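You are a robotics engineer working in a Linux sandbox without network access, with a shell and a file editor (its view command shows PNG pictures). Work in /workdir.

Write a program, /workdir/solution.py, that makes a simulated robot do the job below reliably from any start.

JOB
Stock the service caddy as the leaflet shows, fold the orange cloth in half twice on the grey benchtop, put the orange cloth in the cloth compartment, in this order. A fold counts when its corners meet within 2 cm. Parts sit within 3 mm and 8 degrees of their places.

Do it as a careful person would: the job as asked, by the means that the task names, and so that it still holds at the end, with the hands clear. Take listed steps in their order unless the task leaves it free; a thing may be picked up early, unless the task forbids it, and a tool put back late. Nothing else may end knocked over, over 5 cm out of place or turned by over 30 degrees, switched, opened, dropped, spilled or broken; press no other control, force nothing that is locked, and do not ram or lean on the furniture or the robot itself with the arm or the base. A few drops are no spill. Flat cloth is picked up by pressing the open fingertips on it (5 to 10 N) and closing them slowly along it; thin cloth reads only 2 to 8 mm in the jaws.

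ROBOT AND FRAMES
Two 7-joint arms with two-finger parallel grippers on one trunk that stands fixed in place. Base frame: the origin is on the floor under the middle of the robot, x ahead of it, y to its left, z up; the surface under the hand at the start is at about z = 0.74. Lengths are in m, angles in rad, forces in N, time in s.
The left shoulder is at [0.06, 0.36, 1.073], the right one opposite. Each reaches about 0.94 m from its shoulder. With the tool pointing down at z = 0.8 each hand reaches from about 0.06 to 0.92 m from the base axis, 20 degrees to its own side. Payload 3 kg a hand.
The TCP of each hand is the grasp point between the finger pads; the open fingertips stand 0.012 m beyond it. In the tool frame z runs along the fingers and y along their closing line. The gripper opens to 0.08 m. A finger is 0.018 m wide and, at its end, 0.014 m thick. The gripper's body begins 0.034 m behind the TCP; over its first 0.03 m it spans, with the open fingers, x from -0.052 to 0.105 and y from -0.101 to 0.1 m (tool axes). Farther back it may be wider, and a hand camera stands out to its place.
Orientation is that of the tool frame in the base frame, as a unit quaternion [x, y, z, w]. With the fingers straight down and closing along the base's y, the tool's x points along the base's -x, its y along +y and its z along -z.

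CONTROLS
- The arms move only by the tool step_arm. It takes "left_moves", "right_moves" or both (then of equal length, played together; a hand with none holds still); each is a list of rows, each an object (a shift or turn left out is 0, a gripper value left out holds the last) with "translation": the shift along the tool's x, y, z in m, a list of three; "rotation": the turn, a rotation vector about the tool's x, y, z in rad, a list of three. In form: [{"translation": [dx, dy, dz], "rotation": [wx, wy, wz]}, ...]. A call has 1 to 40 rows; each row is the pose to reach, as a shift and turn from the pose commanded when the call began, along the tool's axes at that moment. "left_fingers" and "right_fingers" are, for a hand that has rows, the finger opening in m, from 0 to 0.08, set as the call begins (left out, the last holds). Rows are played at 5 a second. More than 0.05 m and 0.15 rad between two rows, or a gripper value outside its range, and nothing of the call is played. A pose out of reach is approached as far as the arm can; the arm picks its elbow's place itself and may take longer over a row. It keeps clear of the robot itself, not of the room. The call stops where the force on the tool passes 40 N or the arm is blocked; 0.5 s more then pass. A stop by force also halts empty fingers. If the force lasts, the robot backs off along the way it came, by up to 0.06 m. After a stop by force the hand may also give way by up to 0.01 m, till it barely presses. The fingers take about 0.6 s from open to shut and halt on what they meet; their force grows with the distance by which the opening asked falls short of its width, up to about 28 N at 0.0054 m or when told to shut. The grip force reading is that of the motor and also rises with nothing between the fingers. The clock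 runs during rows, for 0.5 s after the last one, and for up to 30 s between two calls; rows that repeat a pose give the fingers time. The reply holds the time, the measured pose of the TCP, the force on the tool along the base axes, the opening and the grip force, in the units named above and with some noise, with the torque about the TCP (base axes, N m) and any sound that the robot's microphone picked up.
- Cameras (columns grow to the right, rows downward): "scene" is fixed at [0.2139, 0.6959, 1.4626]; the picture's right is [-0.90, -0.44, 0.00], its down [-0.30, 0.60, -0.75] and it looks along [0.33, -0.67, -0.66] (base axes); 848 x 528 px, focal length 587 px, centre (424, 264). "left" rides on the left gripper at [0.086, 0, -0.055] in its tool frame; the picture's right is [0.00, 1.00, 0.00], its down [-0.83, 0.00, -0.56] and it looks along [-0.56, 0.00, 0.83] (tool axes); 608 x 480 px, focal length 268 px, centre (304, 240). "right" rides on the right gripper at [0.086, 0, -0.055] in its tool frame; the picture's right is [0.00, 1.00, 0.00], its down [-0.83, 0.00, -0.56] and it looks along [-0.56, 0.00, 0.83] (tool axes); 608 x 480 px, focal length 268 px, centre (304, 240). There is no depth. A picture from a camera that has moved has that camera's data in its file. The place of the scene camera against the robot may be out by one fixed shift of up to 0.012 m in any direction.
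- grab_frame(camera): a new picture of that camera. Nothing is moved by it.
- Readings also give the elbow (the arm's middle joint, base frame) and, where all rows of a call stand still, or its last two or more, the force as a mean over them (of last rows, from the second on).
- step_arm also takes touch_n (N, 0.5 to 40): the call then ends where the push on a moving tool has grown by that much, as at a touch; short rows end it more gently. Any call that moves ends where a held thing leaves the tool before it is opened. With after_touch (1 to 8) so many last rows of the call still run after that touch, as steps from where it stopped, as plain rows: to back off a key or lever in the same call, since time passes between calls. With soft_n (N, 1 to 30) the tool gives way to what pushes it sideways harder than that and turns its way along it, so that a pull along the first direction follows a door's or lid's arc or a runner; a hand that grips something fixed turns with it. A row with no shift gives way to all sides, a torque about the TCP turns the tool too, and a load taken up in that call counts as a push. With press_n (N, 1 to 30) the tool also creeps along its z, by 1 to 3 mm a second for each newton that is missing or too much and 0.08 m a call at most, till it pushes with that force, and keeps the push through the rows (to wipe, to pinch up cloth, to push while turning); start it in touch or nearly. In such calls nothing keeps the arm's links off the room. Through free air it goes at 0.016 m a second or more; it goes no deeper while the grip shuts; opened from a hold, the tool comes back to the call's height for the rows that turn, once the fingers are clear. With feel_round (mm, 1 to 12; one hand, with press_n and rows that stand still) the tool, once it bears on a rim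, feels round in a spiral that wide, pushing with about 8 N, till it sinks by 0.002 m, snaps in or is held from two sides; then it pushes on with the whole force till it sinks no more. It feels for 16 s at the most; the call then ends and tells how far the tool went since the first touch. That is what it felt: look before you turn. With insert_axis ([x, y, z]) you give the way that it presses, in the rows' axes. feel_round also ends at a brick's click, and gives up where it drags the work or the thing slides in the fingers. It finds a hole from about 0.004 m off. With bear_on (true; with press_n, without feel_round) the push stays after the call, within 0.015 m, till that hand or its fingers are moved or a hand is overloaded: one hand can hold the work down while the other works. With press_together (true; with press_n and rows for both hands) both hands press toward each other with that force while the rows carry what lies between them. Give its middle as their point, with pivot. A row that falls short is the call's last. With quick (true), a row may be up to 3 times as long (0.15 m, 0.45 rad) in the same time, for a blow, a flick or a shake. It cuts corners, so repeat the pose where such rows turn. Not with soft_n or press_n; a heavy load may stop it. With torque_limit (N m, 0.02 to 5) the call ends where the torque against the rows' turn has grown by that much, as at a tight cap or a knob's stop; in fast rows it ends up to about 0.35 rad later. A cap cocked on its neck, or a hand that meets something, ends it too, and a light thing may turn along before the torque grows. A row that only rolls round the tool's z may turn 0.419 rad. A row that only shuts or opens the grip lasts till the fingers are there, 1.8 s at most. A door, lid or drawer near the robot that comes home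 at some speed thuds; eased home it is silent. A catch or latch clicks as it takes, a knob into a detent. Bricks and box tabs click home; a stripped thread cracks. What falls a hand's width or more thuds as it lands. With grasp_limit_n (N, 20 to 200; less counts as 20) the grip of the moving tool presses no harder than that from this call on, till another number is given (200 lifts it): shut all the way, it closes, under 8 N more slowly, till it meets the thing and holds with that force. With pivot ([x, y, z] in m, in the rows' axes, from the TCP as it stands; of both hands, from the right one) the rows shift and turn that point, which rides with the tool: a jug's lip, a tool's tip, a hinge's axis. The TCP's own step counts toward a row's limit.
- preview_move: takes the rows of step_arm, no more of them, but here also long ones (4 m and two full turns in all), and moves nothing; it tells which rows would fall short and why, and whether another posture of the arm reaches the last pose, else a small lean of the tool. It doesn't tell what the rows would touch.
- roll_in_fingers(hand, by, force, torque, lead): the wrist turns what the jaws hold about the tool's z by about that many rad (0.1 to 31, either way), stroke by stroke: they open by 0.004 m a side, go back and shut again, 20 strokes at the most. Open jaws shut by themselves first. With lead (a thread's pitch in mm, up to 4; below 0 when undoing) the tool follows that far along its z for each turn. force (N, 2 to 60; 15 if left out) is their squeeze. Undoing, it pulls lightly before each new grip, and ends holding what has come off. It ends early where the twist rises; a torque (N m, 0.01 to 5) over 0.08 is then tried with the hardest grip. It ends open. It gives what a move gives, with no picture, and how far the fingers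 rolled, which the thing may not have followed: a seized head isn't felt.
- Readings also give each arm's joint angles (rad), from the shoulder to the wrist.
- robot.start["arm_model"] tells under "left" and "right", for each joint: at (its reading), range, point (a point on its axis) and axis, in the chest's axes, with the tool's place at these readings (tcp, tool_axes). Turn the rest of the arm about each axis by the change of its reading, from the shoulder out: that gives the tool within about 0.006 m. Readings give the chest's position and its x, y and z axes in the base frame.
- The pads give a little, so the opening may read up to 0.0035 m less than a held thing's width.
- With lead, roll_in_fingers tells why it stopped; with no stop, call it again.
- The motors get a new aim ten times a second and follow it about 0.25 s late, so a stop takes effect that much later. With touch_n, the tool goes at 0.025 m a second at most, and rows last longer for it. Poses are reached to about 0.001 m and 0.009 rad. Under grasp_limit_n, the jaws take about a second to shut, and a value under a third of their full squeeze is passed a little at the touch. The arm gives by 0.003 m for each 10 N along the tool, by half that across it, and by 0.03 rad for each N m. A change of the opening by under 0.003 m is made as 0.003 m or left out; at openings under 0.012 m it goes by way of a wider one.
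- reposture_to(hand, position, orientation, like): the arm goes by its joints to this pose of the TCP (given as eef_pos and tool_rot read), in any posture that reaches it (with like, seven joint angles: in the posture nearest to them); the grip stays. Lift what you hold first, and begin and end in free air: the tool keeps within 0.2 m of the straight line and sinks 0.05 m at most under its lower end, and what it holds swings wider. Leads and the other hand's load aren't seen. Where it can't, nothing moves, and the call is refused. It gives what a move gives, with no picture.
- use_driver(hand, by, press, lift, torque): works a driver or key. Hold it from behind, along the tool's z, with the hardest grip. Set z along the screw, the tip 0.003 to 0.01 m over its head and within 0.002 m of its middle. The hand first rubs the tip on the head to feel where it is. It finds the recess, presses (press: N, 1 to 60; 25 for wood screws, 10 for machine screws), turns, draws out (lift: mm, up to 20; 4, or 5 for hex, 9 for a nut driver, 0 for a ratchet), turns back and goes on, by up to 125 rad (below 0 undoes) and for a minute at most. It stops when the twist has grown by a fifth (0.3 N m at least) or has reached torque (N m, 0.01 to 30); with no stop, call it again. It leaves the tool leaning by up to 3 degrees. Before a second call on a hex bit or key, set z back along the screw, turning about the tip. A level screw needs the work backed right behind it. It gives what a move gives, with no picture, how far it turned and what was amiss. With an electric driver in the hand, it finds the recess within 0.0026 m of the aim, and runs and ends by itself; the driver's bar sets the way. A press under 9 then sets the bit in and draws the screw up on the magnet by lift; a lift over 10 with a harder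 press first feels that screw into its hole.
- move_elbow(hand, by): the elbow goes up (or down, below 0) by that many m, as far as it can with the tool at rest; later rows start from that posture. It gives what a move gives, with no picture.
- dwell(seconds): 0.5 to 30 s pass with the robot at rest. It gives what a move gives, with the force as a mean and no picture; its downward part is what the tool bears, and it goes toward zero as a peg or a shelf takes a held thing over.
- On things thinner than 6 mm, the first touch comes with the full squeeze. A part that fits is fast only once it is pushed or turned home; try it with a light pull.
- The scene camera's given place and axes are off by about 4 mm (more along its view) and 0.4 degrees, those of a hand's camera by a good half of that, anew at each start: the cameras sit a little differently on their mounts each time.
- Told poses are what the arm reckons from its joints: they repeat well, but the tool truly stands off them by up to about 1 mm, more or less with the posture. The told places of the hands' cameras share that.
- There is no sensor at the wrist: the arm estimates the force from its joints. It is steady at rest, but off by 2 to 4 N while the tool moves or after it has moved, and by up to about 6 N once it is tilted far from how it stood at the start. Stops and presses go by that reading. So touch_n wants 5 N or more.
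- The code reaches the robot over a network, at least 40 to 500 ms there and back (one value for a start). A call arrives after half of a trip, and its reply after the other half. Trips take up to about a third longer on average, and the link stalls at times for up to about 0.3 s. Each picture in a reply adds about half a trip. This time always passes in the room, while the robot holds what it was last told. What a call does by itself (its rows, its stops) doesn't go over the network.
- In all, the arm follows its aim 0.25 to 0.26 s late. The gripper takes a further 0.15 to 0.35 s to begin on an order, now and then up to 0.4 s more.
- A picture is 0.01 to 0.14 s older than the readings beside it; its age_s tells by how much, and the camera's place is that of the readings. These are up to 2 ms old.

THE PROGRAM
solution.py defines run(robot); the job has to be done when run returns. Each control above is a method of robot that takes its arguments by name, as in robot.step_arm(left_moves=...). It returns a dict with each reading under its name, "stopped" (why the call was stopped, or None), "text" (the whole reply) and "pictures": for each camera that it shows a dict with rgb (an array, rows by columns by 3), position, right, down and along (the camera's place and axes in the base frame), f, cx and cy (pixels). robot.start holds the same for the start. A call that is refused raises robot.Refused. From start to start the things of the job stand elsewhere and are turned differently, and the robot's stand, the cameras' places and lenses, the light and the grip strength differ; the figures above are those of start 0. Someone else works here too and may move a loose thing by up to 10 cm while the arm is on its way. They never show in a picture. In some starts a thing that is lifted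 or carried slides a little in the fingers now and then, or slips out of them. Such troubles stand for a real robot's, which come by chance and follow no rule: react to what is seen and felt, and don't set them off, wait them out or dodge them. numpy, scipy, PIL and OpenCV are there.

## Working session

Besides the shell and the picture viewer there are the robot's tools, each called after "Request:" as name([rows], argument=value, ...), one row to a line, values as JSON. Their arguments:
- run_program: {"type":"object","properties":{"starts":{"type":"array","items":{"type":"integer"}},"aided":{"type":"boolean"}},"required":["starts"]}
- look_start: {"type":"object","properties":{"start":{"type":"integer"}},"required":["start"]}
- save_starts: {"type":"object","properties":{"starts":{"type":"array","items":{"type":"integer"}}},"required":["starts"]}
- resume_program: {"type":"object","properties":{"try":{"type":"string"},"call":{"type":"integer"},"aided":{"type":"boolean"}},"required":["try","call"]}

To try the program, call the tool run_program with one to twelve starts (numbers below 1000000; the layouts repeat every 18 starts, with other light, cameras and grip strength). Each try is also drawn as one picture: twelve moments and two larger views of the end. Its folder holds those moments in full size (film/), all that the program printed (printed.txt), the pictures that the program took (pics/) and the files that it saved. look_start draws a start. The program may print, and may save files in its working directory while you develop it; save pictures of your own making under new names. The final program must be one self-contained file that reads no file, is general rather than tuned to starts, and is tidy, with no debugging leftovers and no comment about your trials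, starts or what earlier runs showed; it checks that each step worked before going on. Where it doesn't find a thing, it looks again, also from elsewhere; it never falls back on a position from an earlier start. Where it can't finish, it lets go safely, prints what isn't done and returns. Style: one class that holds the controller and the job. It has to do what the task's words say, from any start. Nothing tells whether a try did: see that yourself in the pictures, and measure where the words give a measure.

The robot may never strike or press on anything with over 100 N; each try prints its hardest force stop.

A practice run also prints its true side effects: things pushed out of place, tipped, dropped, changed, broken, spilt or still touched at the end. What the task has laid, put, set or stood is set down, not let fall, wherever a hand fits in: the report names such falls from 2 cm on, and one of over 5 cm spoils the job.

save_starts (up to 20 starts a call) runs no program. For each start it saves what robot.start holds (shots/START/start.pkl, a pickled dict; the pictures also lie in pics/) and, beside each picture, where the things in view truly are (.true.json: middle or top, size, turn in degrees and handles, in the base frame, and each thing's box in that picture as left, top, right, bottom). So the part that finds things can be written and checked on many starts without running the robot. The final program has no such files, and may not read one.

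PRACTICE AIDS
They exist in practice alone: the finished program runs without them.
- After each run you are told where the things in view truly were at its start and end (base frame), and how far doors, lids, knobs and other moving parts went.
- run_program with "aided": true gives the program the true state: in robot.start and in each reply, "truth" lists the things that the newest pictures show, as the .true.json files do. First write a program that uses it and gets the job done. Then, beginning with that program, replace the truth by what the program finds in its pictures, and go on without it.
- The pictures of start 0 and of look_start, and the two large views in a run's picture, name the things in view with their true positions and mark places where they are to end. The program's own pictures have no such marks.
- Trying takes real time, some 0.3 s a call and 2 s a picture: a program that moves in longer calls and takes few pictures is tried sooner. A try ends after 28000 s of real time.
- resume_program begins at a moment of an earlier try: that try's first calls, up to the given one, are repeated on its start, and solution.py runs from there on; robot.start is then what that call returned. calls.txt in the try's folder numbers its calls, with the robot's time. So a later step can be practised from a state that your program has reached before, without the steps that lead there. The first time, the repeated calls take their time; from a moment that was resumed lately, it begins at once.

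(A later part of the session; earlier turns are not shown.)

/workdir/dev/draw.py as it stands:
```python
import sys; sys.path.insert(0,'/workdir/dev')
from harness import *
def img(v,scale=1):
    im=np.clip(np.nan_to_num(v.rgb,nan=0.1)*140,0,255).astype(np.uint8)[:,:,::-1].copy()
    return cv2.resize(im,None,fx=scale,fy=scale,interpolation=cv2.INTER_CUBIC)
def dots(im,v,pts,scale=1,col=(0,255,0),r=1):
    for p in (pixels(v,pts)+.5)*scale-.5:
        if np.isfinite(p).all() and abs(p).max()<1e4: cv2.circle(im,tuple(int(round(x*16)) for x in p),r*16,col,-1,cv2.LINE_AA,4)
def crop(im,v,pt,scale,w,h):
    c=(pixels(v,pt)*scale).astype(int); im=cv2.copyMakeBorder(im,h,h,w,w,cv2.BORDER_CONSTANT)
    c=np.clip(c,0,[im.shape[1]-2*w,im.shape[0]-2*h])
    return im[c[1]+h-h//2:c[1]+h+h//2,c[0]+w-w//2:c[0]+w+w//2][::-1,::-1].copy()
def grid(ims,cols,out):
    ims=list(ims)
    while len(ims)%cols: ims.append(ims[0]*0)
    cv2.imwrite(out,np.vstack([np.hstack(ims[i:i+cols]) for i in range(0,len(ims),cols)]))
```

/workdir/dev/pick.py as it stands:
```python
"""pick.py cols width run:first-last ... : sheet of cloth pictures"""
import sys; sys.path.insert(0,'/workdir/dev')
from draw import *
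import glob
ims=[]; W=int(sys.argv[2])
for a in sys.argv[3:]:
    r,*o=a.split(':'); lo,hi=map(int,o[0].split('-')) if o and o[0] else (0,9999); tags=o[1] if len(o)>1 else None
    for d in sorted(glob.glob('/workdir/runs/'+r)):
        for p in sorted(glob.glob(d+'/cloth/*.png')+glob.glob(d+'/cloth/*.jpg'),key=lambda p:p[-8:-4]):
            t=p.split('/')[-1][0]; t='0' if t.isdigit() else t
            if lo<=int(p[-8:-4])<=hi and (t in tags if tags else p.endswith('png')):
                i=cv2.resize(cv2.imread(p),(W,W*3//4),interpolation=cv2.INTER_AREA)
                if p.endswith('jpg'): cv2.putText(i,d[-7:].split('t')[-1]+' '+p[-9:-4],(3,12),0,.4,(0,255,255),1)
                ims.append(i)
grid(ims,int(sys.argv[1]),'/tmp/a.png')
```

Request:
run_program(starts=[0,1,2,3,4,6,7,8,10,11,13,17], aided=true)

```text
start 0: the program ran to its end; ended at 459 s after 152 calls; force stops 0; side effects: none; picture: runs/044_start0/film.png
truly, at the start (base frame, m): white cleaner bottle middle [0.739, 0.281, 0.776], turned -87.0 degrees; black battery pack middle [0.481, 0.226, 0.769], turned -85.0 degrees; green screw tube middle [0.579, 0.274, 0.769], turned -154.0 degrees; brown oil bottle middle [0.428, 0.224, 0.77], turned -32.0 degrees; yellow grease pot middle [0.646, 0.203, 0.76], turned 83.0 degrees; purple fuse box middle [0.45, 0.021, 0.76], turned -17.0 degrees; blue servo tester middle [0.528, 0.068, 0.767], turned 132.0 degrees; red horn box middle [0.642, 0.092, 0.761], turned 133.0 degrees; orange cloth middle [0.563, -0.093, 0.757], its own corners [[0.652, -0.069, 0.741], [0.584, -0.129, 0.74], [0.512, -0.116, 0.777], [0.596, -0.027, 0.746]], 22% lying open; grey benchtop top [0.642, -0.075, 0.74], turned -90.0 degrees; cloth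 compartment top [0.496, -0.353, 0.744], turned -90.0 degrees; service caddy middle [0.555, -0.353, 0.752], turned -90.0 degrees; service caddy leaflet middle [0.8, -0.012, 0.873], turned -92.0 degrees
truly, at the end (base frame, m): white cleaner bottle middle [0.739, 0.281, 0.776], turned -87.0 degrees; brown oil bottle middle [0.428, 0.224, 0.77], turned -32.0 degrees; yellow grease pot middle [0.646, 0.203, 0.76], turned 83.0 degrees; red horn box middle [0.642, 0.092, 0.761], turned 133.0 degrees; orange cloth middle [0.535, 0.145, 0.76], its own corners [[0.601, 0.109, 0.741], [0.552, 0.107, 0.748], [0.522, 0.172, 0.74], [0.557, 0.14, 0.753]], 19% lying open; grey benchtop top [0.642, -0.075, 0.74], turned -90.0 degrees; service caddy middle [0.555, -0.353, 0.752], turned -90.0 degrees; service caddy leaflet middle [0.8, -0.012, 0.873], turned -92.0 degrees
EXC RuntimeError('the white cleaner bottle could not be stocked')

start 1: the program ran to its end; ended at 641 s after 239 calls; force stops 0; side effects: none; picture: runs/044_start1/film.png
truly, at the start (base frame, m): white cleaner bottle middle [0.459, 0.33, 0.776], turned 22.0 degrees; black battery pack middle [0.608, 0.089, 0.769], turned -7.0 degrees; green screw tube middle [0.844, 0.235, 0.769], turned 165.0 degrees; brown oil bottle middle [0.642, 0.3, 0.77], turned 80.0 degrees; yellow grease pot middle [0.79, 0.235, 0.76], turned -88.0 degrees; purple fuse box middle [0.491, 0.055, 0.76], turned -73.0 degrees; blue servo tester middle [0.677, 0.07, 0.767], turned -146.0 degrees; red horn box middle [0.649, 0.13, 0.761], turned -15.0 degrees; orange cloth middle [0.601, -0.024, 0.759], its own corners [[0.705, -0.006, 0.743], [0.648, -0.066, 0.741], [0.545, -0.014, 0.741], [0.658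, 0.035, 0.756]], 24% lying open; grey benchtop top [0.693, -0.075, 0.74], turned -90.0 degrees; cloth compartment top [0.546, -0.353, 0.744], turned -90.0 degrees; service caddy middle [0.605, -0.353, 0.752], turned -90.0 degrees; service caddy leaflet middle [0.879, -0.039, 0.873], turned -91.0 degrees
truly, at the end (base frame, m): white cleaner bottle middle [0.547, 0.119, 0.754], turned 45.0 degrees; black battery pack middle [0.605, 0.092, 0.769], turned -11.0 degrees; green screw tube middle [0.844, 0.235, 0.769], turned 165.0 degrees; brown oil bottle middle [0.642, 0.3, 0.77], turned 80.0 degrees; yellow grease pot middle [0.79, 0.235, 0.76], turned -88.0 degrees; purple fuse box middle [0.491, 0.055, 0.76], turned -73.0 degrees; blue servo tester middle [0.677, 0.07, 0.767], turned -146.0 degrees; red horn box middle [0.649, 0.13, 0.761], turned -15.0 degrees; orange cloth middle [0.556, 0.197, 0.76], its own corners [[0.504, 0.225, 0.741], [0.588, 0.257, 0.741], [0.538, 0.194, 0.741], [0.492, 0.143, 0.743]], 20% lying open; grey benchtop top [0.693, -0.075, 0.74], turned -90.0 degrees; cloth compartment top [0.546, -0.353, 0.744], turned -90.0 degrees; service caddy leaflet middle [0.879, -0.039, 0.873], turned -91.0 degrees; service caddy middle [0.605, -0.353, 0.752], turned -90.0 degrees
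EXC RuntimeError('the white cleaner bottle could not be stocked')

start 2: the program ran to its end; ended at 558 s after 404 calls; force stops 1, the hardest at 40 N; side effects: wiper on the floor; picture: runs/044_start2/film.png
truly, at the start (base frame, m): white cleaner bottle middle [0.696, 0.245, 0.776], turned 138.0 degrees; black battery pack middle [0.511, 0.242, 0.769], turned 169.0 degrees; green screw tube middle [0.355, 0.042, 0.769], turned -119.0 degrees; brown oil bottle middle [0.385, 0.148, 0.77], turned 63.0 degrees; yellow grease pot middle [0.623, 0.245, 0.76], turned 83.0 degrees; purple fuse box middle [0.318, 0.204, 0.76], turned 102.0 degrees; blue servo tester middle [0.418, 0.062, 0.767], turned 125.0 degrees; red horn box middle [0.446, 0.188, 0.761], turned 44.0 degrees; orange cloth middle [0.41, -0.131, 0.758], its own corners [[0.507, -0.075, 0.741], [0.454, -0.155, 0.741], [0.361, -0.137, 0.765], [0.436, -0.07, 0.761]], 23% lying open; grey benchtop top [0.543, -0.125, 0.74], turned -90.0 degrees; cloth compartment top [0.396, -0.403, 0.744], turned -90.0 degrees; service caddy middle [0.455, -0.403, 0.752], turned -90.0 degrees; service caddy leaflet middle [0.652, -0.067, 0.873], turned -91.0 degrees
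truly, at the end (base frame, m): white cleaner bottle middle [0.583, -0.332, 0.78], turned -130.0 degrees; black battery pack middle [0.583, -0.379, 0.773], turned -91.0 degrees; green screw tube middle [0.583, -0.427, 0.773], turned -61.0 degrees; brown oil bottle middle [0.583, -0.473, 0.774], turned 119.0 degrees; yellow grease pot middle [0.521, -0.333, 0.764], turned 14.0 degrees; purple fuse box middle [0.521, -0.379, 0.764], turned 90.0 degrees; blue servo tester middle [0.521, -0.427, 0.771], turned 89.0 degrees; red horn box middle [0.522, -0.474, 0.765], turned 91.0 degrees; orange cloth middle [0.258, 0.056, 0.025], its own corners [[0.295, 0.223, 0.001], [0.414, 0.037, 0.001], [0.231, -0.061, 0.047], [0.27, 0.077, 0.005]], 49% lying open; grey benchtop top [0.543, -0.125, 0.74], turned -90.0 degrees; cloth compartment top [0.396, -0.403, 0.744], turned -90.0 degrees; service caddy leaflet middle [0.652, -0.067, 0.873], turned -91.0 degrees; service caddy middle [0.455, -0.403, 0.752], turned -90.0 degrees
truly, parts that move: door lever turns from 0 (shut) to 40 (open) degrees: -0 at the start, -0 to -0 on the way, -0 at the end
EXC RuntimeError('the cloth could not be folded and stowed')

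start 3: the program ran to its end; ended at 1001 s after 414 calls; force stops 1, the hardest at 40 N; side effects: wiper is still touched; picture: runs/044_start3/film.png
truly, at the start (base frame, m): white cleaner bottle middle [0.561, 0.076, 0.776], turned -81.0 degrees; black battery pack middle [0.639, 0.124, 0.769], turned -73.0 degrees; green screw tube middle [0.499, 0.112, 0.769], turned -136.0 degrees; brown oil bottle middle [0.42, 0.155, 0.77], turned 130.0 degrees; yellow grease pot middle [0.674, 0.217, 0.76], turned 134.0 degrees; purple fuse box middle [0.406, 0.246, 0.76], turned 25.0 degrees; red horn box middle [0.558, 0.161, 0.761], turned -144.0 degrees; orange cloth middle [0.413, -0.062, 0.762], its own corners [[0.515, -0.057, 0.741], [0.438, -0.114, 0.741], [0.381, -0.102, 0.741], [0.415, 0.014, 0.746]], 24% lying open; grey benchtop top [0.593, -0.125, 0.74], turned -90.0 degrees; cloth compartment top [0.446, -0.403, 0.744], turned -90.0 degrees; service caddy middle [0.505, -0.403, 0.752], turned -90.0 degrees; service caddy leaflet middle [0.777, -0.063, 0.873], turned -92.0 degrees
truly, at the end (base frame, m): white cleaner bottle middle [0.634, -0.333, 0.78], turned -15.0 degrees; black battery pack middle [0.634, -0.38, 0.773], turned 90.0 degrees; green screw tube middle [0.633, -0.427, 0.773], turned -74.0 degrees; brown oil bottle middle [0.634, -0.474, 0.774], turned -173.0 degrees; yellow grease pot middle [0.571, -0.333, 0.764], turned 134.0 degrees; purple fuse box middle [0.571, -0.38, 0.764], turned 90.0 degrees; blue servo tester middle [0.572, -0.427, 0.771], turned 90.0 degrees; red horn box middle [0.572, -0.474, 0.765], turned -90.0 degrees; orange cloth middle [0.444, -0.031, 0.753], its own corners [[0.461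, -0.229, 0.741], [0.458, 0.024, 0.748], [0.441, 0.107, 0.754], [0.433, 0.013, 0.756]], 30% lying open; grey benchtop top [0.593, -0.125, 0.74], turned -90.0 degrees; cloth compartment top [0.446, -0.403, 0.744], turned -90.0 degrees; service caddy middle [0.505, -0.403, 0.752], turned -90.0 degrees; teal t-shirt middle [0.505, -0.771, 0.779], its own corners (two of the hem, then the upper outer ends) [[0.501, -0.852, 0.746], [0.483, -0.776, 0.745], [0.604, -0.754, 0.745], [0.432, -0.832, 0.747]], the middle of its top edge [0.558, -0.679, 0.746], 17% lying open; white basket middle [0.515, -0.78, 0.78], turned 0.0 degrees; service caddy leaflet middle [0.777, -0.063, 0.873], turned -92.0 degrees
EXC TimeoutError('cap')

start 4: the program ran to its end; ended at 1006 s after 438 calls; force stops 4, the hardest at 40 N; side effects: wiper is still touched; picture: runs/044_start4/film.png
truly, at the start (base frame, m): white cleaner bottle middle [0.388, 0.097, 0.776], turned 80.0 degrees; black battery pack middle [0.663, 0.199, 0.769], turned 95.0 degrees; green screw tube middle [0.312, 0.223, 0.769], turned 31.0 degrees; brown oil bottle middle [0.49, 0.187, 0.77], turned -139.0 degrees; yellow grease pot middle [0.513, 0.105, 0.76], turned -59.0 degrees; purple fuse box middle [0.456, 0.128, 0.76], turned 144.0 degrees; blue servo tester middle [0.264, 0.255, 0.767], turned -75.0 degrees; red horn box middle [0.6, 0.226, 0.761], turned -58.0 degrees; orange cloth middle [0.364, -0.044, 0.758], its own corners [[0.476, -0.007, 0.741], [0.392, -0.078, 0.741], [0.278, -0.062, 0.741], [0.428, -0.013, 0.767]], 25% lying open; grey benchtop top [0.543, -0.125, 0.74], turned -90.0 degrees; cloth compartment top [0.396, -0.403, 0.744], turned -90.0 degrees; service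 caddy middle [0.455, -0.403, 0.752], turned -90.0 degrees; service caddy leaflet middle [0.729, -0.082, 0.873], turned -91.0 degrees
truly, at the end (base frame, m): white cleaner bottle middle [0.584, -0.332, 0.78], turned 137.0 degrees; black battery pack middle [0.583, -0.38, 0.773], turned -90.0 degrees; green screw tube middle [0.583, -0.427, 0.773], turned 97.0 degrees; brown oil bottle middle [0.583, -0.474, 0.774], turned -80.0 degrees; yellow grease pot middle [0.522, -0.332, 0.764], turned -41.0 degrees; purple fuse box middle [0.521, -0.38, 0.764], turned -90.0 degrees; blue servo tester middle [0.521, -0.427, 0.771], turned -90.0 degrees; red horn box middle [0.521, -0.474, 0.765], turned -90.0 degrees; orange cloth middle [0.427, -0.246, 1.011], its own corners [[0.484, -0.234, 0.928], [0.413, -0.201, 0.845], [0.47, -0.251, 0.958], [0.42, -0.229, 1.114]], 13% lying open; grey benchtop top [0.543, -0.125, 0.74], turned -90.0 degrees; cloth compartment top [0.396, -0.403, 0.744], turned -90.0 degrees; service caddy middle [0.455, -0.403, 0.752], turned -90.0 degrees
truly, parts that move: door lever turns from 0 (shut) to 40 (open) degrees: -0 at the start, -0 to -0 on the way, -0 at the end
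EXC TimeoutError('cap')

start 6: the program ran to its end; ended at 1001 s after 386 calls; force stops 2, the hardest at 40 N; side effects: wiper is still touched; picture: runs/044_start6/film.png
truly, at the start (base frame, m): white cleaner bottle middle [0.643, -0.035, 0.776], turned 77.0 degrees; black battery pack middle [0.466, 0.134, 0.769], turned 58.0 degrees; green screw tube middle [0.551, 0.044, 0.769], turned -47.0 degrees; brown oil bottle middle [0.506, 0.009, 0.77], turned -7.0 degrees; yellow grease pot middle [0.687, 0.175, 0.76], turned 49.0 degrees; purple fuse box middle [0.628, 0.077, 0.76], turned -109.0 degrees; blue servo tester middle [0.448, -0.029, 0.767], turned -96.0 degrees; red horn box middle [0.581, 0.217, 0.761], turned 116.0 degrees; orange cloth middle [0.523, -0.14, 0.76], its own corners [[0.621, -0.098, 0.746], [0.566, -0.176, 0.741], [0.461, -0.163, 0.748], [0.514, -0.081, 0.743]], 22% lying open; grey benchtop top [0.643, -0.125, 0.74], turned -90.0 degrees; cloth compartment top [0.496, -0.403, 0.744], turned -90.0 degrees; service caddy middle [0.555, -0.403, 0.752], turned -90.0 degrees; service caddy leaflet middle [0.828, -0.075, 0.873], turned -89.0 degrees; teal t-shirt middle [0.555, -0.771, 0.779], its own corners (two of the hem, then the upper outer ends) [[0.551, -0.851, 0.746], [0.533, -0.776, 0.745], [0.654, -0.754, 0.745], [0.482, -0.832, 0.747]], the middle of its top edge [0.608, -0.679, 0.746], 17% lying open; white basket middle [0.565, -0.78, 0.78], turned 0.0 degrees
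truly, at the end (base frame, m): white cleaner bottle middle [0.684, -0.334, 0.78], turned 149.0 degrees; black battery pack middle [0.684, -0.381, 0.773], turned 90.0 degrees; green screw tube middle [0.684, -0.427, 0.773], turned 19.0 degrees; brown oil bottle middle [0.684, -0.474, 0.774], turned 59.0 degrees; yellow grease pot middle [0.622, -0.333, 0.764], turned 54.0 degrees; purple fuse box middle [0.622, -0.381, 0.764], turned -90.0 degrees; blue servo tester middle [0.622, -0.428, 0.771], turned -90.0 degrees; red horn box middle [0.621, -0.475, 0.765], turned 90.0 degrees; orange cloth middle [0.674, -0.039, 0.986], its own corners [[0.709, -0.111, 1.013], [0.701, 0.119, 1.031], [0.717, -0.132, 1.004], [0.688, -0.066, 0.849]], 24% lying open; grey benchtop top [0.643, -0.125, 0.74], turned -90.0 degrees; cloth compartment top [0.496, -0.403, 0.744], turned -90.0 degrees; service caddy leaflet middle [0.828, -0.075, 0.873], turned -89.0 degrees; service caddy middle [0.556, -0.404, 0.752], turned -90.0 degrees
EXC TimeoutError('cap')

start 7: the program ran to its end; ended at 1004 s after 443 calls; force stops 1, the hardest at 40 N; side effects: wiper is still touched; picture: runs/044_start7/film.png
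truly, at the start (base frame, m): white cleaner bottle middle [0.544, 0.141, 0.776], turned 91.0 degrees; black battery pack middle [0.34, 0.174, 0.769], turned 34.0 degrees; green screw tube middle [0.463, 0.168, 0.769], turned 12.0 degrees; brown oil bottle middle [0.491, 0.241, 0.77], turned 160.0 degrees; yellow grease pot middle [0.566, 0.256, 0.76], turned 63.0 degrees; purple fuse box middle [0.63, 0.268, 0.76], turned 173.0 degrees; blue servo tester middle [0.597, 0.03, 0.767], turned 50.0 degrees; red horn box middle [0.483, 0.051, 0.761], turned 25.0 degrees; orange cloth middle [0.487, -0.084, 0.757], its own corners [[0.58, -0.037, 0.741], [0.505, -0.125, 0.741], [0.444, -0.105, 0.77], [0.529, 0.005, 0.741]], 23% lying open; grey benchtop top [0.592, -0.075, 0.74], turned -90.0 degrees; cloth compartment top [0.446, -0.353, 0.744], turned -90.0 degrees; service caddy middle [0.505, -0.353, 0.752], turned -90.0 degrees; service caddy leaflet middle [0.742, -0.017, 0.873], turned -89.0 degrees
truly, at the end (base frame, m): white cleaner bottle middle [0.634, -0.282, 0.78], turned 154.0 degrees; black battery pack middle [0.634, -0.331, 0.773], turned 90.0 degrees; green screw tube middle [0.633, -0.377, 0.773], turned 71.0 degrees; brown oil bottle middle [0.633, -0.424, 0.774], turned -142.0 degrees; yellow grease pot middle [0.572, -0.283, 0.764], turned 74.0 degrees; purple fuse box middle [0.571, -0.329, 0.764], turned -90.0 degrees; blue servo tester middle [0.572, -0.377, 0.771], turned 89.0 degrees; orange cloth middle [0.364, -0.003, 0.746], its own corners [[0.502, -0.133, 0.749], [0.412, 0.115, 0.74], [0.354, 0.14, 0.741], [0.363, -0.136, 0.75]], 51% lying open; grey benchtop top [0.592, -0.075, 0.74], turned -90.0 degrees; service caddy middle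 [0.505, -0.353, 0.752], turned -90.0 degrees; service caddy leaflet middle [0.742, -0.017, 0.873], turned -89.0 degrees
EXC TimeoutError('cap')

start 8: the program ran to its end; ended at 1008 s after 395 calls; force stops 2, the hardest at 40 N; side effects: wiper is still touched; picture: runs/044_start8/film.png
truly, at the start (base frame, m): white cleaner bottle middle [0.349, 0.187, 0.776], turned -163.0 degrees; black battery pack middle [0.477, 0.224, 0.769], turned 84.0 degrees; green screw tube middle [0.716, 0.253, 0.769], turned -35.0 degrees; brown oil bottle middle [0.488, 0.121, 0.77], turned 13.0 degrees; yellow grease pot middle [0.616, 0.216, 0.76], turned 4.0 degrees; purple fuse box middle [0.385, -0.053, 0.76], turned 64.0 degrees; blue servo tester middle [0.406, 0.164, 0.767], turned 138.0 degrees; red horn box middle [0.404, 0.086, 0.761], turned 24.0 degrees; orange cloth middle [0.437, -0.129, 0.756], its own corners [[0.524, -0.053, 0.742], [0.505, -0.136, 0.741], [0.381, -0.175, 0.741], [0.327, -0.089, 0.741]], 29% lying open; grey benchtop top [0.593, -0.125, 0.74], turned -90.0 degrees; cloth compartment top [0.446, -0.403, 0.744], turned -90.0 degrees; service caddy middle [0.505, -0.403, 0.752], turned -90.0 degrees; service caddy leaflet middle [0.722, -0.073, 0.873], turned -91.0 degrees
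truly, at the end (base frame, m): white cleaner bottle middle [0.633, -0.332, 0.78], turned -96.0 degrees; black battery pack middle [0.634, -0.379, 0.773], turned 90.0 degrees; green screw tube middle [0.633, -0.427, 0.773], turned 45.0 degrees; brown oil bottle middle [0.633, -0.474, 0.774], turned 74.0 degrees; yellow grease pot middle [0.571, -0.333, 0.764], turned 11.0 degrees; purple fuse box middle [0.571, -0.379, 0.764], turned 90.0 degrees; blue servo tester middle [0.571, -0.427, 0.771], turned -89.0 degrees; red horn box middle [0.571, -0.474, 0.765], turned 90.0 degrees; orange cloth middle [0.461, 0.244, 0.948], its own corners [[0.493, 0.285, 0.763], [0.499, 0.212, 0.885], [0.457, 0.26, 1.117], [0.496, 0.285, 0.893]], 9% lying open; grey benchtop top [0.593, -0.125, 0.74], turned -90.0 degrees; cloth compartment top [0.446, -0.403, 0.744], turned -90.0 degrees; service caddy middle [0.505, -0.403, 0.752], turned -90.0 degrees; teal t-shirt middle [0.505, -0.771, 0.779], its own corners (two of the hem, then the upper outer ends) [[0.501, -0.852, 0.746], [0.483, -0.776, 0.745], [0.604, -0.754, 0.745], [0.432, -0.832, 0.747]], the middle of its top edge [0.558, -0.679, 0.746], 17% lying open; white basket middle [0.515, -0.78, 0.78], turned 0.0 degrees
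EXC TimeoutError('cap')

start 10: the program ran to its end; ended at 1002 s after 410 calls; force stops 4, the hardest at 40 N; side effects: none; picture: runs/044_start10/film.png
truly, at the start (base frame, m): white cleaner bottle middle [0.418, 0.068, 0.776], turned -57.0 degrees; black battery pack middle [0.577, 0.17, 0.769], turned -145.0 degrees; green screw tube middle [0.313, 0.154, 0.769], turned -126.0 degrees; brown oil bottle middle [0.678, 0.138, 0.77], turned 38.0 degrees; yellow grease pot middle [0.59, 0.093, 0.76], turned -32.0 degrees; purple fuse box middle [0.56, -0.02, 0.76], turned -122.0 degrees; blue servo tester middle [0.338, -0.058, 0.767], turned 153.0 degrees; red horn box middle [0.49, 0.117, 0.761], turned 26.0 degrees; orange cloth middle [0.378, -0.168, 0.762], its own corners [[0.452, -0.082, 0.741], [0.427, -0.194, 0.741], [0.329, -0.185, 0.743], [0.379, -0.097, 0.751]], 21% lying open; grey benchtop top [0.543, -0.175, 0.74], turned -90.0 degrees; cloth compartment top [0.396, -0.453, 0.744], turned -90.0 degrees; service caddy middle [0.455, -0.453, 0.752], turned -90.0 degrees; service caddy leaflet middle [0.736, -0.137, 0.873], turned -89.0 degrees
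truly, at the end (base frame, m): white cleaner bottle middle [0.583, -0.383, 0.78], turned 2.0 degrees; black battery pack middle [0.582, -0.43, 0.773], turned -90.0 degrees; green screw tube middle [0.583, -0.477, 0.773], turned -74.0 degrees; brown oil bottle middle [0.582, -0.524, 0.774], turned 100.0 degrees; yellow grease pot middle [0.52, -0.383, 0.764], turned 19.0 degrees; purple fuse box middle [0.52, -0.43, 0.764], turned -90.0 degrees; blue servo tester middle [0.52, -0.477, 0.771], turned -90.0 degrees; red horn box middle [0.52, -0.524, 0.765], turned 90.0 degrees; orange cloth middle [0.452, 0.017, 0.751], its own corners [[0.401, 0.159, 0.748], [0.395, -0.047, 0.744], [0.405, -0.129, 0.741], [0.467, -0.025, 0.752]], 32% lying open; grey benchtop top [0.543, -0.175, 0.74], turned -90.0 degrees; cloth compartment top [0.395, -0.453, 0.744], turned -90.0 degrees; service caddy leaflet middle [0.736, -0.137, 0.873], turned -89.0 degrees; service caddy middle [0.454, -0.453, 0.752], turned -90.0 degrees
truly, parts that move: door lever turns from 0 (shut) to 40 (open) degrees: -0 at the start, -0 to -0 on the way, -0 at the end
EXC TimeoutError('cap')

start 11: the program ran to its end; ended at 1005 s after 393 calls; force stops 15, the hardest at 40 N; side effects: wiper is still touched; picture: runs/044_start11/film.png
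truly, at the start (base frame, m): white cleaner bottle middle [0.336, 0.195, 0.776], turned -133.0 degrees; black battery pack middle [0.467, 0.154, 0.769], turned -7.0 degrees; green screw tube middle [0.438, 0.024, 0.769], turned 7.0 degrees; brown oil bottle middle [0.311, -0.088, 0.77], turned -82.0 degrees; yellow grease pot middle [0.307, 0.105, 0.76], turned 24.0 degrees; purple fuse box middle [0.32, 0.011, 0.76], turned 21.0 degrees; blue servo tester middle [0.574, 0.022, 0.767], turned -24.0 degrees; red horn box middle [0.484, -0.008, 0.761], turned -6.0 degrees; orange cloth middle [0.446, -0.164, 0.759], its own corners [[0.549, -0.145, 0.741], [0.473, -0.221, 0.741], [0.388, -0.185, 0.771], [0.467, -0.096, 0.759]], 23% lying open; grey benchtop top [0.543, -0.175, 0.74], turned -90.0 degrees; cloth compartment top [0.396, -0.453, 0.744], turned -90.0 degrees; service caddy middle [0.455, -0.453, 0.752], turned -90.0 degrees; service caddy leaflet middle [0.736, -0.067, 0.873], turned -90.0 degrees
truly, at the end (base frame, m): orange cloth middle [0.563, -0.056, 0.89], its own corners [[0.539, -0.063, 0.809], [0.573, 0.116, 0.95], [0.568, -0.063, 0.76], [0.563, -0.229, 0.955]], 27% lying open; grey benchtop top [0.543, -0.175, 0.74], turned -90.0 degrees; service caddy leaflet middle [0.736, -0.067, 0.873], turned -90.0 degrees; service caddy middle [0.456, -0.452, 0.752], turned -90.0 degrees
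truly, parts that move: door lever turns from 0 (shut) to 40 (open) degrees: -0 at the start, -0 to -0 on the way, -0 at the end
EXC TimeoutError('cap')

start 13: the program ran to its end; ended at 1004 s after 389 calls; force stops 4, the hardest at 40 N; side effects: wiper is still touched; picture: runs/044_start13/film.png
truly, at the start (base frame, m): white cleaner bottle middle [0.524, 0.124, 0.776], turned 32.0 degrees; black battery pack middle [0.442, 0.254, 0.769], turned -33.0 degrees; green screw tube middle [0.736, 0.278, 0.769], turned -114.0 degrees; brown oil bottle middle [0.641, 0.257, 0.77], turned -160.0 degrees; yellow grease pot middle [0.655, 0.166, 0.76], turned -95.0 degrees; purple fuse box middle [0.478, 0.174, 0.76], turned -76.0 degrees; blue servo tester middle [0.686, 0.095, 0.767], turned -151.0 degrees; red horn box middle [0.459, 0.068, 0.761], turned 132.0 degrees; orange cloth middle [0.525, -0.131, 0.755], its own corners [[0.613, -0.072, 0.742], [0.577, -0.158, 0.741], [0.498, -0.189, 0.741], [0.435, -0.054, 0.741]], 32% lying open; grey benchtop top [0.693, -0.075, 0.74], turned -90.0 degrees; cloth compartment top [0.546, -0.353, 0.744], turned -90.0 degrees; service caddy middle [0.605, -0.353, 0.752], turned -90.0 degrees; service caddy leaflet middle [0.883, 0.003, 0.873], turned -89.0 degrees
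truly, at the end (base frame, m): white cleaner bottle middle [0.734, -0.284, 0.78], turned 95.0 degrees; black battery pack middle [0.734, -0.332, 0.773], turned 90.0 degrees; green screw tube middle [0.734, -0.379, 0.773], turned -63.0 degrees; brown oil bottle middle [0.734, -0.426, 0.774], turned -103.0 degrees; yellow grease pot middle [0.672, -0.284, 0.764], turned -79.0 degrees; orange cloth middle [0.483, 0.063, 0.749], its own corners [[0.457, -0.141, 0.746], [0.595, 0.08, 0.744], [0.458, 0.246, 0.749], [0.556, 0.055, 0.741]], 35% lying open; grey benchtop top [0.693, -0.075, 0.74], turned -90.0 degrees; service caddy middle [0.606, -0.354, 0.752], turned -90.0 degrees; service caddy leaflet middle [0.883, 0.003, 0.873], turned -89.0 degrees
EXC TimeoutError('cap')

start 17: the program ran to its end; ended at 1003 s after 402 calls; force stops 6, the hardest at 40 N; side effects: none; picture: runs/044_start17/film.png
truly, at the start (base frame, m): white cleaner bottle middle [0.703, 0.238, 0.776], turned -40.0 degrees; black battery pack middle [0.556, 0.091, 0.769], turned 62.0 degrees; green screw tube middle [0.508, 0.196, 0.769], turned 67.0 degrees; brown oil bottle middle [0.56, 0.314, 0.77], turned 122.0 degrees; yellow grease pot middle [0.766, 0.261, 0.76], turned -78.0 degrees; purple fuse box middle [0.531, 0.146, 0.76], turned -118.0 degrees; blue servo tester middle [0.714, 0.047, 0.767], turned -60.0 degrees; red horn box middle [0.694, 0.126, 0.761], turned 161.0 degrees; orange cloth middle [0.509, -0.018, 0.755], its own corners [[0.628, -0.036, 0.741], [0.552, -0.079, 0.741], [0.472, -0.027, 0.741], [0.493, 0.09, 0.749]], 31% lying open; grey benchtop top [0.693, -0.075, 0.74], turned -90.0 degrees; cloth compartment top [0.546,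 -0.353, 0.744], turned -90.0 degrees; service caddy middle [0.605, -0.353, 0.752], turned -90.0 degrees; service caddy leaflet middle [0.881, -0.025, 0.873], turned -90.0 degrees
truly, at the end (base frame, m): white cleaner bottle middle [0.734, -0.282, 0.78], turned 12.0 degrees; black battery pack middle [0.734, -0.329, 0.773], turned 90.0 degrees; green screw tube middle [0.734, -0.376, 0.773], turned 171.0 degrees; brown oil bottle middle [0.734, -0.424, 0.774], turned 171.0 degrees; yellow grease pot middle [0.672, -0.283, 0.764], turned -72.0 degrees; purple fuse box middle [0.672, -0.329, 0.764], turned -90.0 degrees; blue servo tester middle [0.672, -0.376, 0.771], turned 91.0 degrees; red horn box middle [0.672, -0.423, 0.765], turned -90.0 degrees; orange cloth middle [0.472, 0.041, 0.748], its own corners [[0.458, -0.151, 0.742], [0.515, -0.029, 0.743], [0.472, 0.24, 0.741], [0.567, 0.05, 0.76]], 36% lying open; grey benchtop top [0.693, -0.075, 0.74], turned -90.0 degrees; cloth compartment top [0.546, -0.353, 0.744], turned -90.0 degrees; service caddy leaflet middle [0.881, -0.025, 0.873], turned -90.0 degrees; service caddy middle [0.606, -0.353, 0.752], turned -90.0 degrees
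truly, parts that move: door lever turns from 0 (shut) to 40 (open) degrees: -0 at the start, -0 to -0 on the way, -0 at the end
EXC TimeoutError('cap')
```

```bash
cd /workdir; python dev/cs.py '044_*'
```

```text
0: RuntimeError: the white cleaner bottle could not be stocked 
1: RuntimeError: the white cleaner bottle could not be stocked 
10: t289 |164:.21 T |176:.38 D |190:.35 L |206:.55 T w22! |219:.4 T w66 |231:.32 T |243:.43 T w112 |255:.36 D |269:.36 L w341! STOP w460! |291:.27 T |303:.34 T |315:.28 T |327:.29 T |339:.36 T |351:.28 T |363:.27 T |375:.41 T |387:.35 T |400:.36 T T1002
11: t268 |138:.23 T |150:.37 D |164:.32 D STOP STOP w24! |179:.33 D STOP w22! w284! |195:.32 D STOP |209:.32 D w22! |225:.32 D w66! |240:.3 D STOP w238! |256:.29 T w88! |269:.36 D |283:.44 L w9 w0! w0 nopinch |306:.4 T w253! |319:.37 T |331:.38 D w273! |347:.38 L nohang |361:.17 T |373:.29 T |385:.44 D T1004
13: t353 |180:.32 T |192:.3 T w22! |205:.32 D |219:.37 L w0 |239:.3 T |251:.36 T |263:.36 T |275:.26 T |287:.29 T |299:.3 T |311:.3 D w25! |326:.32 L w0 w207! |347:.44 H w9 SLIP |367:.5 T |379:.4 D w319! T1004
17: t370 |194:.31 T |206:.36 T |218:.41 T |230:.36 T |242:.47 D w22! |257:.35 L |272:.21 T |284:.42 T w22! |297:.38 D |311:.35 L w0 w22! |332:.44 H w0 w144! nopinch |347:.31 T |359:.27 D w244! |374:.32 D |389:.33 D w22! T1003
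2: t304 |163:.23 T |175:.32 D w100 w255! |190:.28 L |206:.49 |209:.49 |212:.49 |215:.49 |218:.49 |221:.49 |224:.49 |227:.49 |230:.49 |233:.49 |236:.49 |239:.49 |242:.49 |245:.49 |248:.49 |251:.49 |254:.49 |257:.49 |260:.49 |263:.49 |266:.49 |269:.49 |272:.49 |275:.49 |278:.49 |281:.49 |284:.49 |287:.49 |290:.49 |293:.49 |296:.49 |299:.49 |302:.49 |305:.49 |308:.49 |311:.49 |314:.49 |317:.49 |320:.49 |323:.49 |326:.49 |329:.49 |332:.49 |335:.49 |338:.49 |341:.49 |344:.49 |347:.49 |350:.49 |353:.49 |356:.49 |359:.49 |362:.49 |365:.49 |368:.49 |371:.49 |374:.49 |377:.49 |380:.49 |383:.49 |386:.49 |389:.49 |392:.49 |395:.49 |398:.49 |401:.49 |404:.49 RuntimeError: the cloth could not be folded and stowed T557
3: t385 |207:.22 T |219:.32 T |231:.49 D |245:.46 L |260:.43 T |272:.5 D w7 |291:.48 L |306:.34 T |318:.49 T |330:.51 D |344:.45 L |359:.62 H |374:.55 H w0 w451! |397:.59 T |409:.33 T T1000
4: t271 |166:.25 T |178:.35 D w346! |193:.44 L |209:.69 s |215:.69 W tr:9,1/284 #j17 |232:.49 #F1 [[19,7,9],[-18,-13,3]] + #leaf 11 |248:.25 #F2 [[-19,-9,5],[2,4,19],[-22,11,25]] d25/35 + #STOWED - [[18,0,1],[4,33,1],[25,23,6]] d36/36 out 1 |274:.27 T |286:.32 T |298:.45 T |310:.45 D |324:.43 L |339:.32 T nohang |351:.32 T w292! |365:.44 T |377:.49 D |391:.45 L w24! |407:.33 T w23! |420:.38 T |432:.38 T w67 T1006
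6: t302 |163:.22 T |176:.38 D |190:.38 L w7 w0! STOP |211:.42 T |223:.49 D |237:.57 L nohang |251:.16 T w74 |263:.23 T |275:.28 T |287:.42 T |299:.41 T |311:.39 T |323:.4 T |335:.44 T |347:.51 T w0 |364:.5 D |378:.47 L T1001
7: t262 |170:.23 T |182:.41 D w59 |196:.45 L w4 w0 nopinch |210:.46 T |222:.35 T |234:.37 T |246:.26 T |258:.32 T |270:.33 T w66 |283:.35 T |295:.31 T |307:.34 T w113 |319:.45 D w23! |334:.34 L w8 |354:.24 T |366:.3 T |378:.33 T w97 |390:.46 D |404:.34 L |421:.53 H |436:.56 H w97 T1004
8: t286 |166:.29 T |178:.4 T |190:.33 T |202:.35 T |214:.26 T w29! |227:.3 D w27! |242:.36 L nohang |256:.19 T |268:.28 T |280:.4 T |292:.46 T |304:.45 T |316:.36 T |328:.48 T nohang |341:.47 T nohang |353:.47 T |365:.47 T |377:.37 T |389:.33 T T1008
```

```bash
cd /workdir; python dev/pick.py 7 270 044_start11:150-210 044_start11:283-306 044_start10:176-219 044_start10:255-291 044_start3:231-374 044_start2:175-206 044_start17:242-332 044_start6:176-211; awk '$1>=190 && $1<=206' runs/044_start2/log.txt | sed 's/F\[[^]]*\]//g' | cut -c1-260
```

```text
 190  385.1 see_cloth -> arr(433, 2)  
 190  385.1 TRUE [[0.323, 0.167, 0.746], [0.354, -0.097, 0.742], [0.349, -0.155, 0.741], [0.438, 0.008, 0.746]] 0.28 0.785
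 190  385.1 PLAN {kind=leg holds=(([0.3953, -0.0021], -2.9342), ([0.3239, -0.1555], 1.5177)) hands=(left, right)}
 191  392.8   . 24r l[0.3956, -0.002, 0.7826] w0.0403  r[0.3236, -0.1547, 0.7822] w0.04  {'left_fingers': 0.04, 'right_fingers': 0.04}  
 192  394.8   . 6r l[0.395, -0.0026, 0.7558] w0.0403  {'touch_n': 10}  
 193  396.1   . 3r l[0.3953, -0.0028, 0.7539] w0.0405  {'press_n': 6.5, 'left_fingers': 0.04}  
 194  399.0   . 2r l[0.3958, -0.0035, 0.7537] w0.0015  {'press_n': 6.5, 'left_fingers': 0.0}  
 195  400.9   . 6r r[0.3244, -0.1564, 0.7551] w0.04  {'touch_n': 10}  
 196  402.3   . 3r r[0.324, -0.1562, 0.7534] w0.04  {'press_n': 6.5, 'right_fingers': 0.04}  
 197  408.2   . 2r r[0.3236, -0.1555, 0.7535] w0.003  {'press_n': 6.5, 'right_fingers': 0.0}  
 197  408.2 pinch {left:[0.3953, -0.0021, 0.7525, -2.5415, -0.0, 0.0], right:[0.3239, -0.1555, 0.7525, 1.5177, -0.0, 0.0]} -> True OC [[0.353, 0.164, 0.744], [0.356, -0.098, 0.742], [0.328, -0.157, 0.74], [0.442, -0.01, 0.749]] 
 198  415.3   . 31r l[0.5173, 0.0825, 1.0496] w0.0015  r[0.5176, -0.083, 1.0501] w0.003    
 198  415.3 hang (left, right) [0.3467, -0.0091] [0.5166, 0.0] 0.3000 -> True OC [[0.537, 0.124, 0.831], [0.469, -0.107, 0.875], [0.52, -0.079, 1.037], [0.516, 0.049, 0.922]] 
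 199  419.2   . 16r l[0.2824, 0.0836, 0.9072] w0.0015  r[0.2821, -0.0836, 0.9088] w0.003    
 199  419.2 trail (left, right) (-1, 0) [[0.09, 0.25], [0.16, 0.205], [0.235, 0.155]] -> True OC [[0.365, 0.128, 0.741], [0.271, -0.097, 0.741], [0.285, -0.082, 0.895], [0.281, 0.056, 0.777]] 
 200  422.2   . 9r l[0.2803, 0.083, 0.7594] w0.0015  r[0.2799, -0.0836, 0.7583] w0.003    
 200  422.2 trail (left, right) (-1, 0) ((0.0013, 0.0800), (0.0022, 0.0300), (0.0024, 0.0060)) -> True OC [[0.366, 0.116, 0.744], [0.251, -0.103, 0.742], [0.282, -0.082, 0.745], [0.274, 0.049, 0.742]] 
 200  422.2 lay_square [0.3467, -0.0091] -> True  
 201  424.1   . 4r l[0.2802, 0.083, 0.7595] w0.0395  r[0.2801, -0.0837, 0.7583] w0.04  {'left_fingers': 0.04, 'right_fingers': 0.04}  
 202  426.4   . 6r l[0.2801, 0.1635, 0.9126] w0.0395  r[0.2788, -0.1637, 0.9124] w0.04    
 202  426.4 release (left, right) -> None OC [[0.295, 0.223, 0.001], [0.414, 0.037, 0.001], [0.231, -0.061, 0.047], [0.27, 0.077, 0.005]] 
 202  426.4 open_cloth arr(433, 2) (stocking, right, diagonal) -> leg  
 203  430.6   . 17r l[0.4288, 0.1548, 1.0222] w0.0395  r[0.4289, -0.1644, 1.0238] w0.04  {'left_fingers': 0.04, 'right_fingers': 0.04}  
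 204  433.1   . reposture None
 204  433.1 unwound right [-0.873 -0.62   1.199  2.349  0.62   1.384 -0.037] [0.099, -0.215, 0.335, 2.388, 0.175, 1.194, 0.346] [ 0.429  -0.1648  1.0236 -0.0115 -0.2486 -0.0115] None
 206  433.1 see_cloth -> None  
 206  433.1 TRUE [[0.295, 0.223, 0.001], [0.414, 0.037, 0.001], [0.231, -0.061, 0.047], [0.27, 0.077, 0.005]] 0.49 0.07
```

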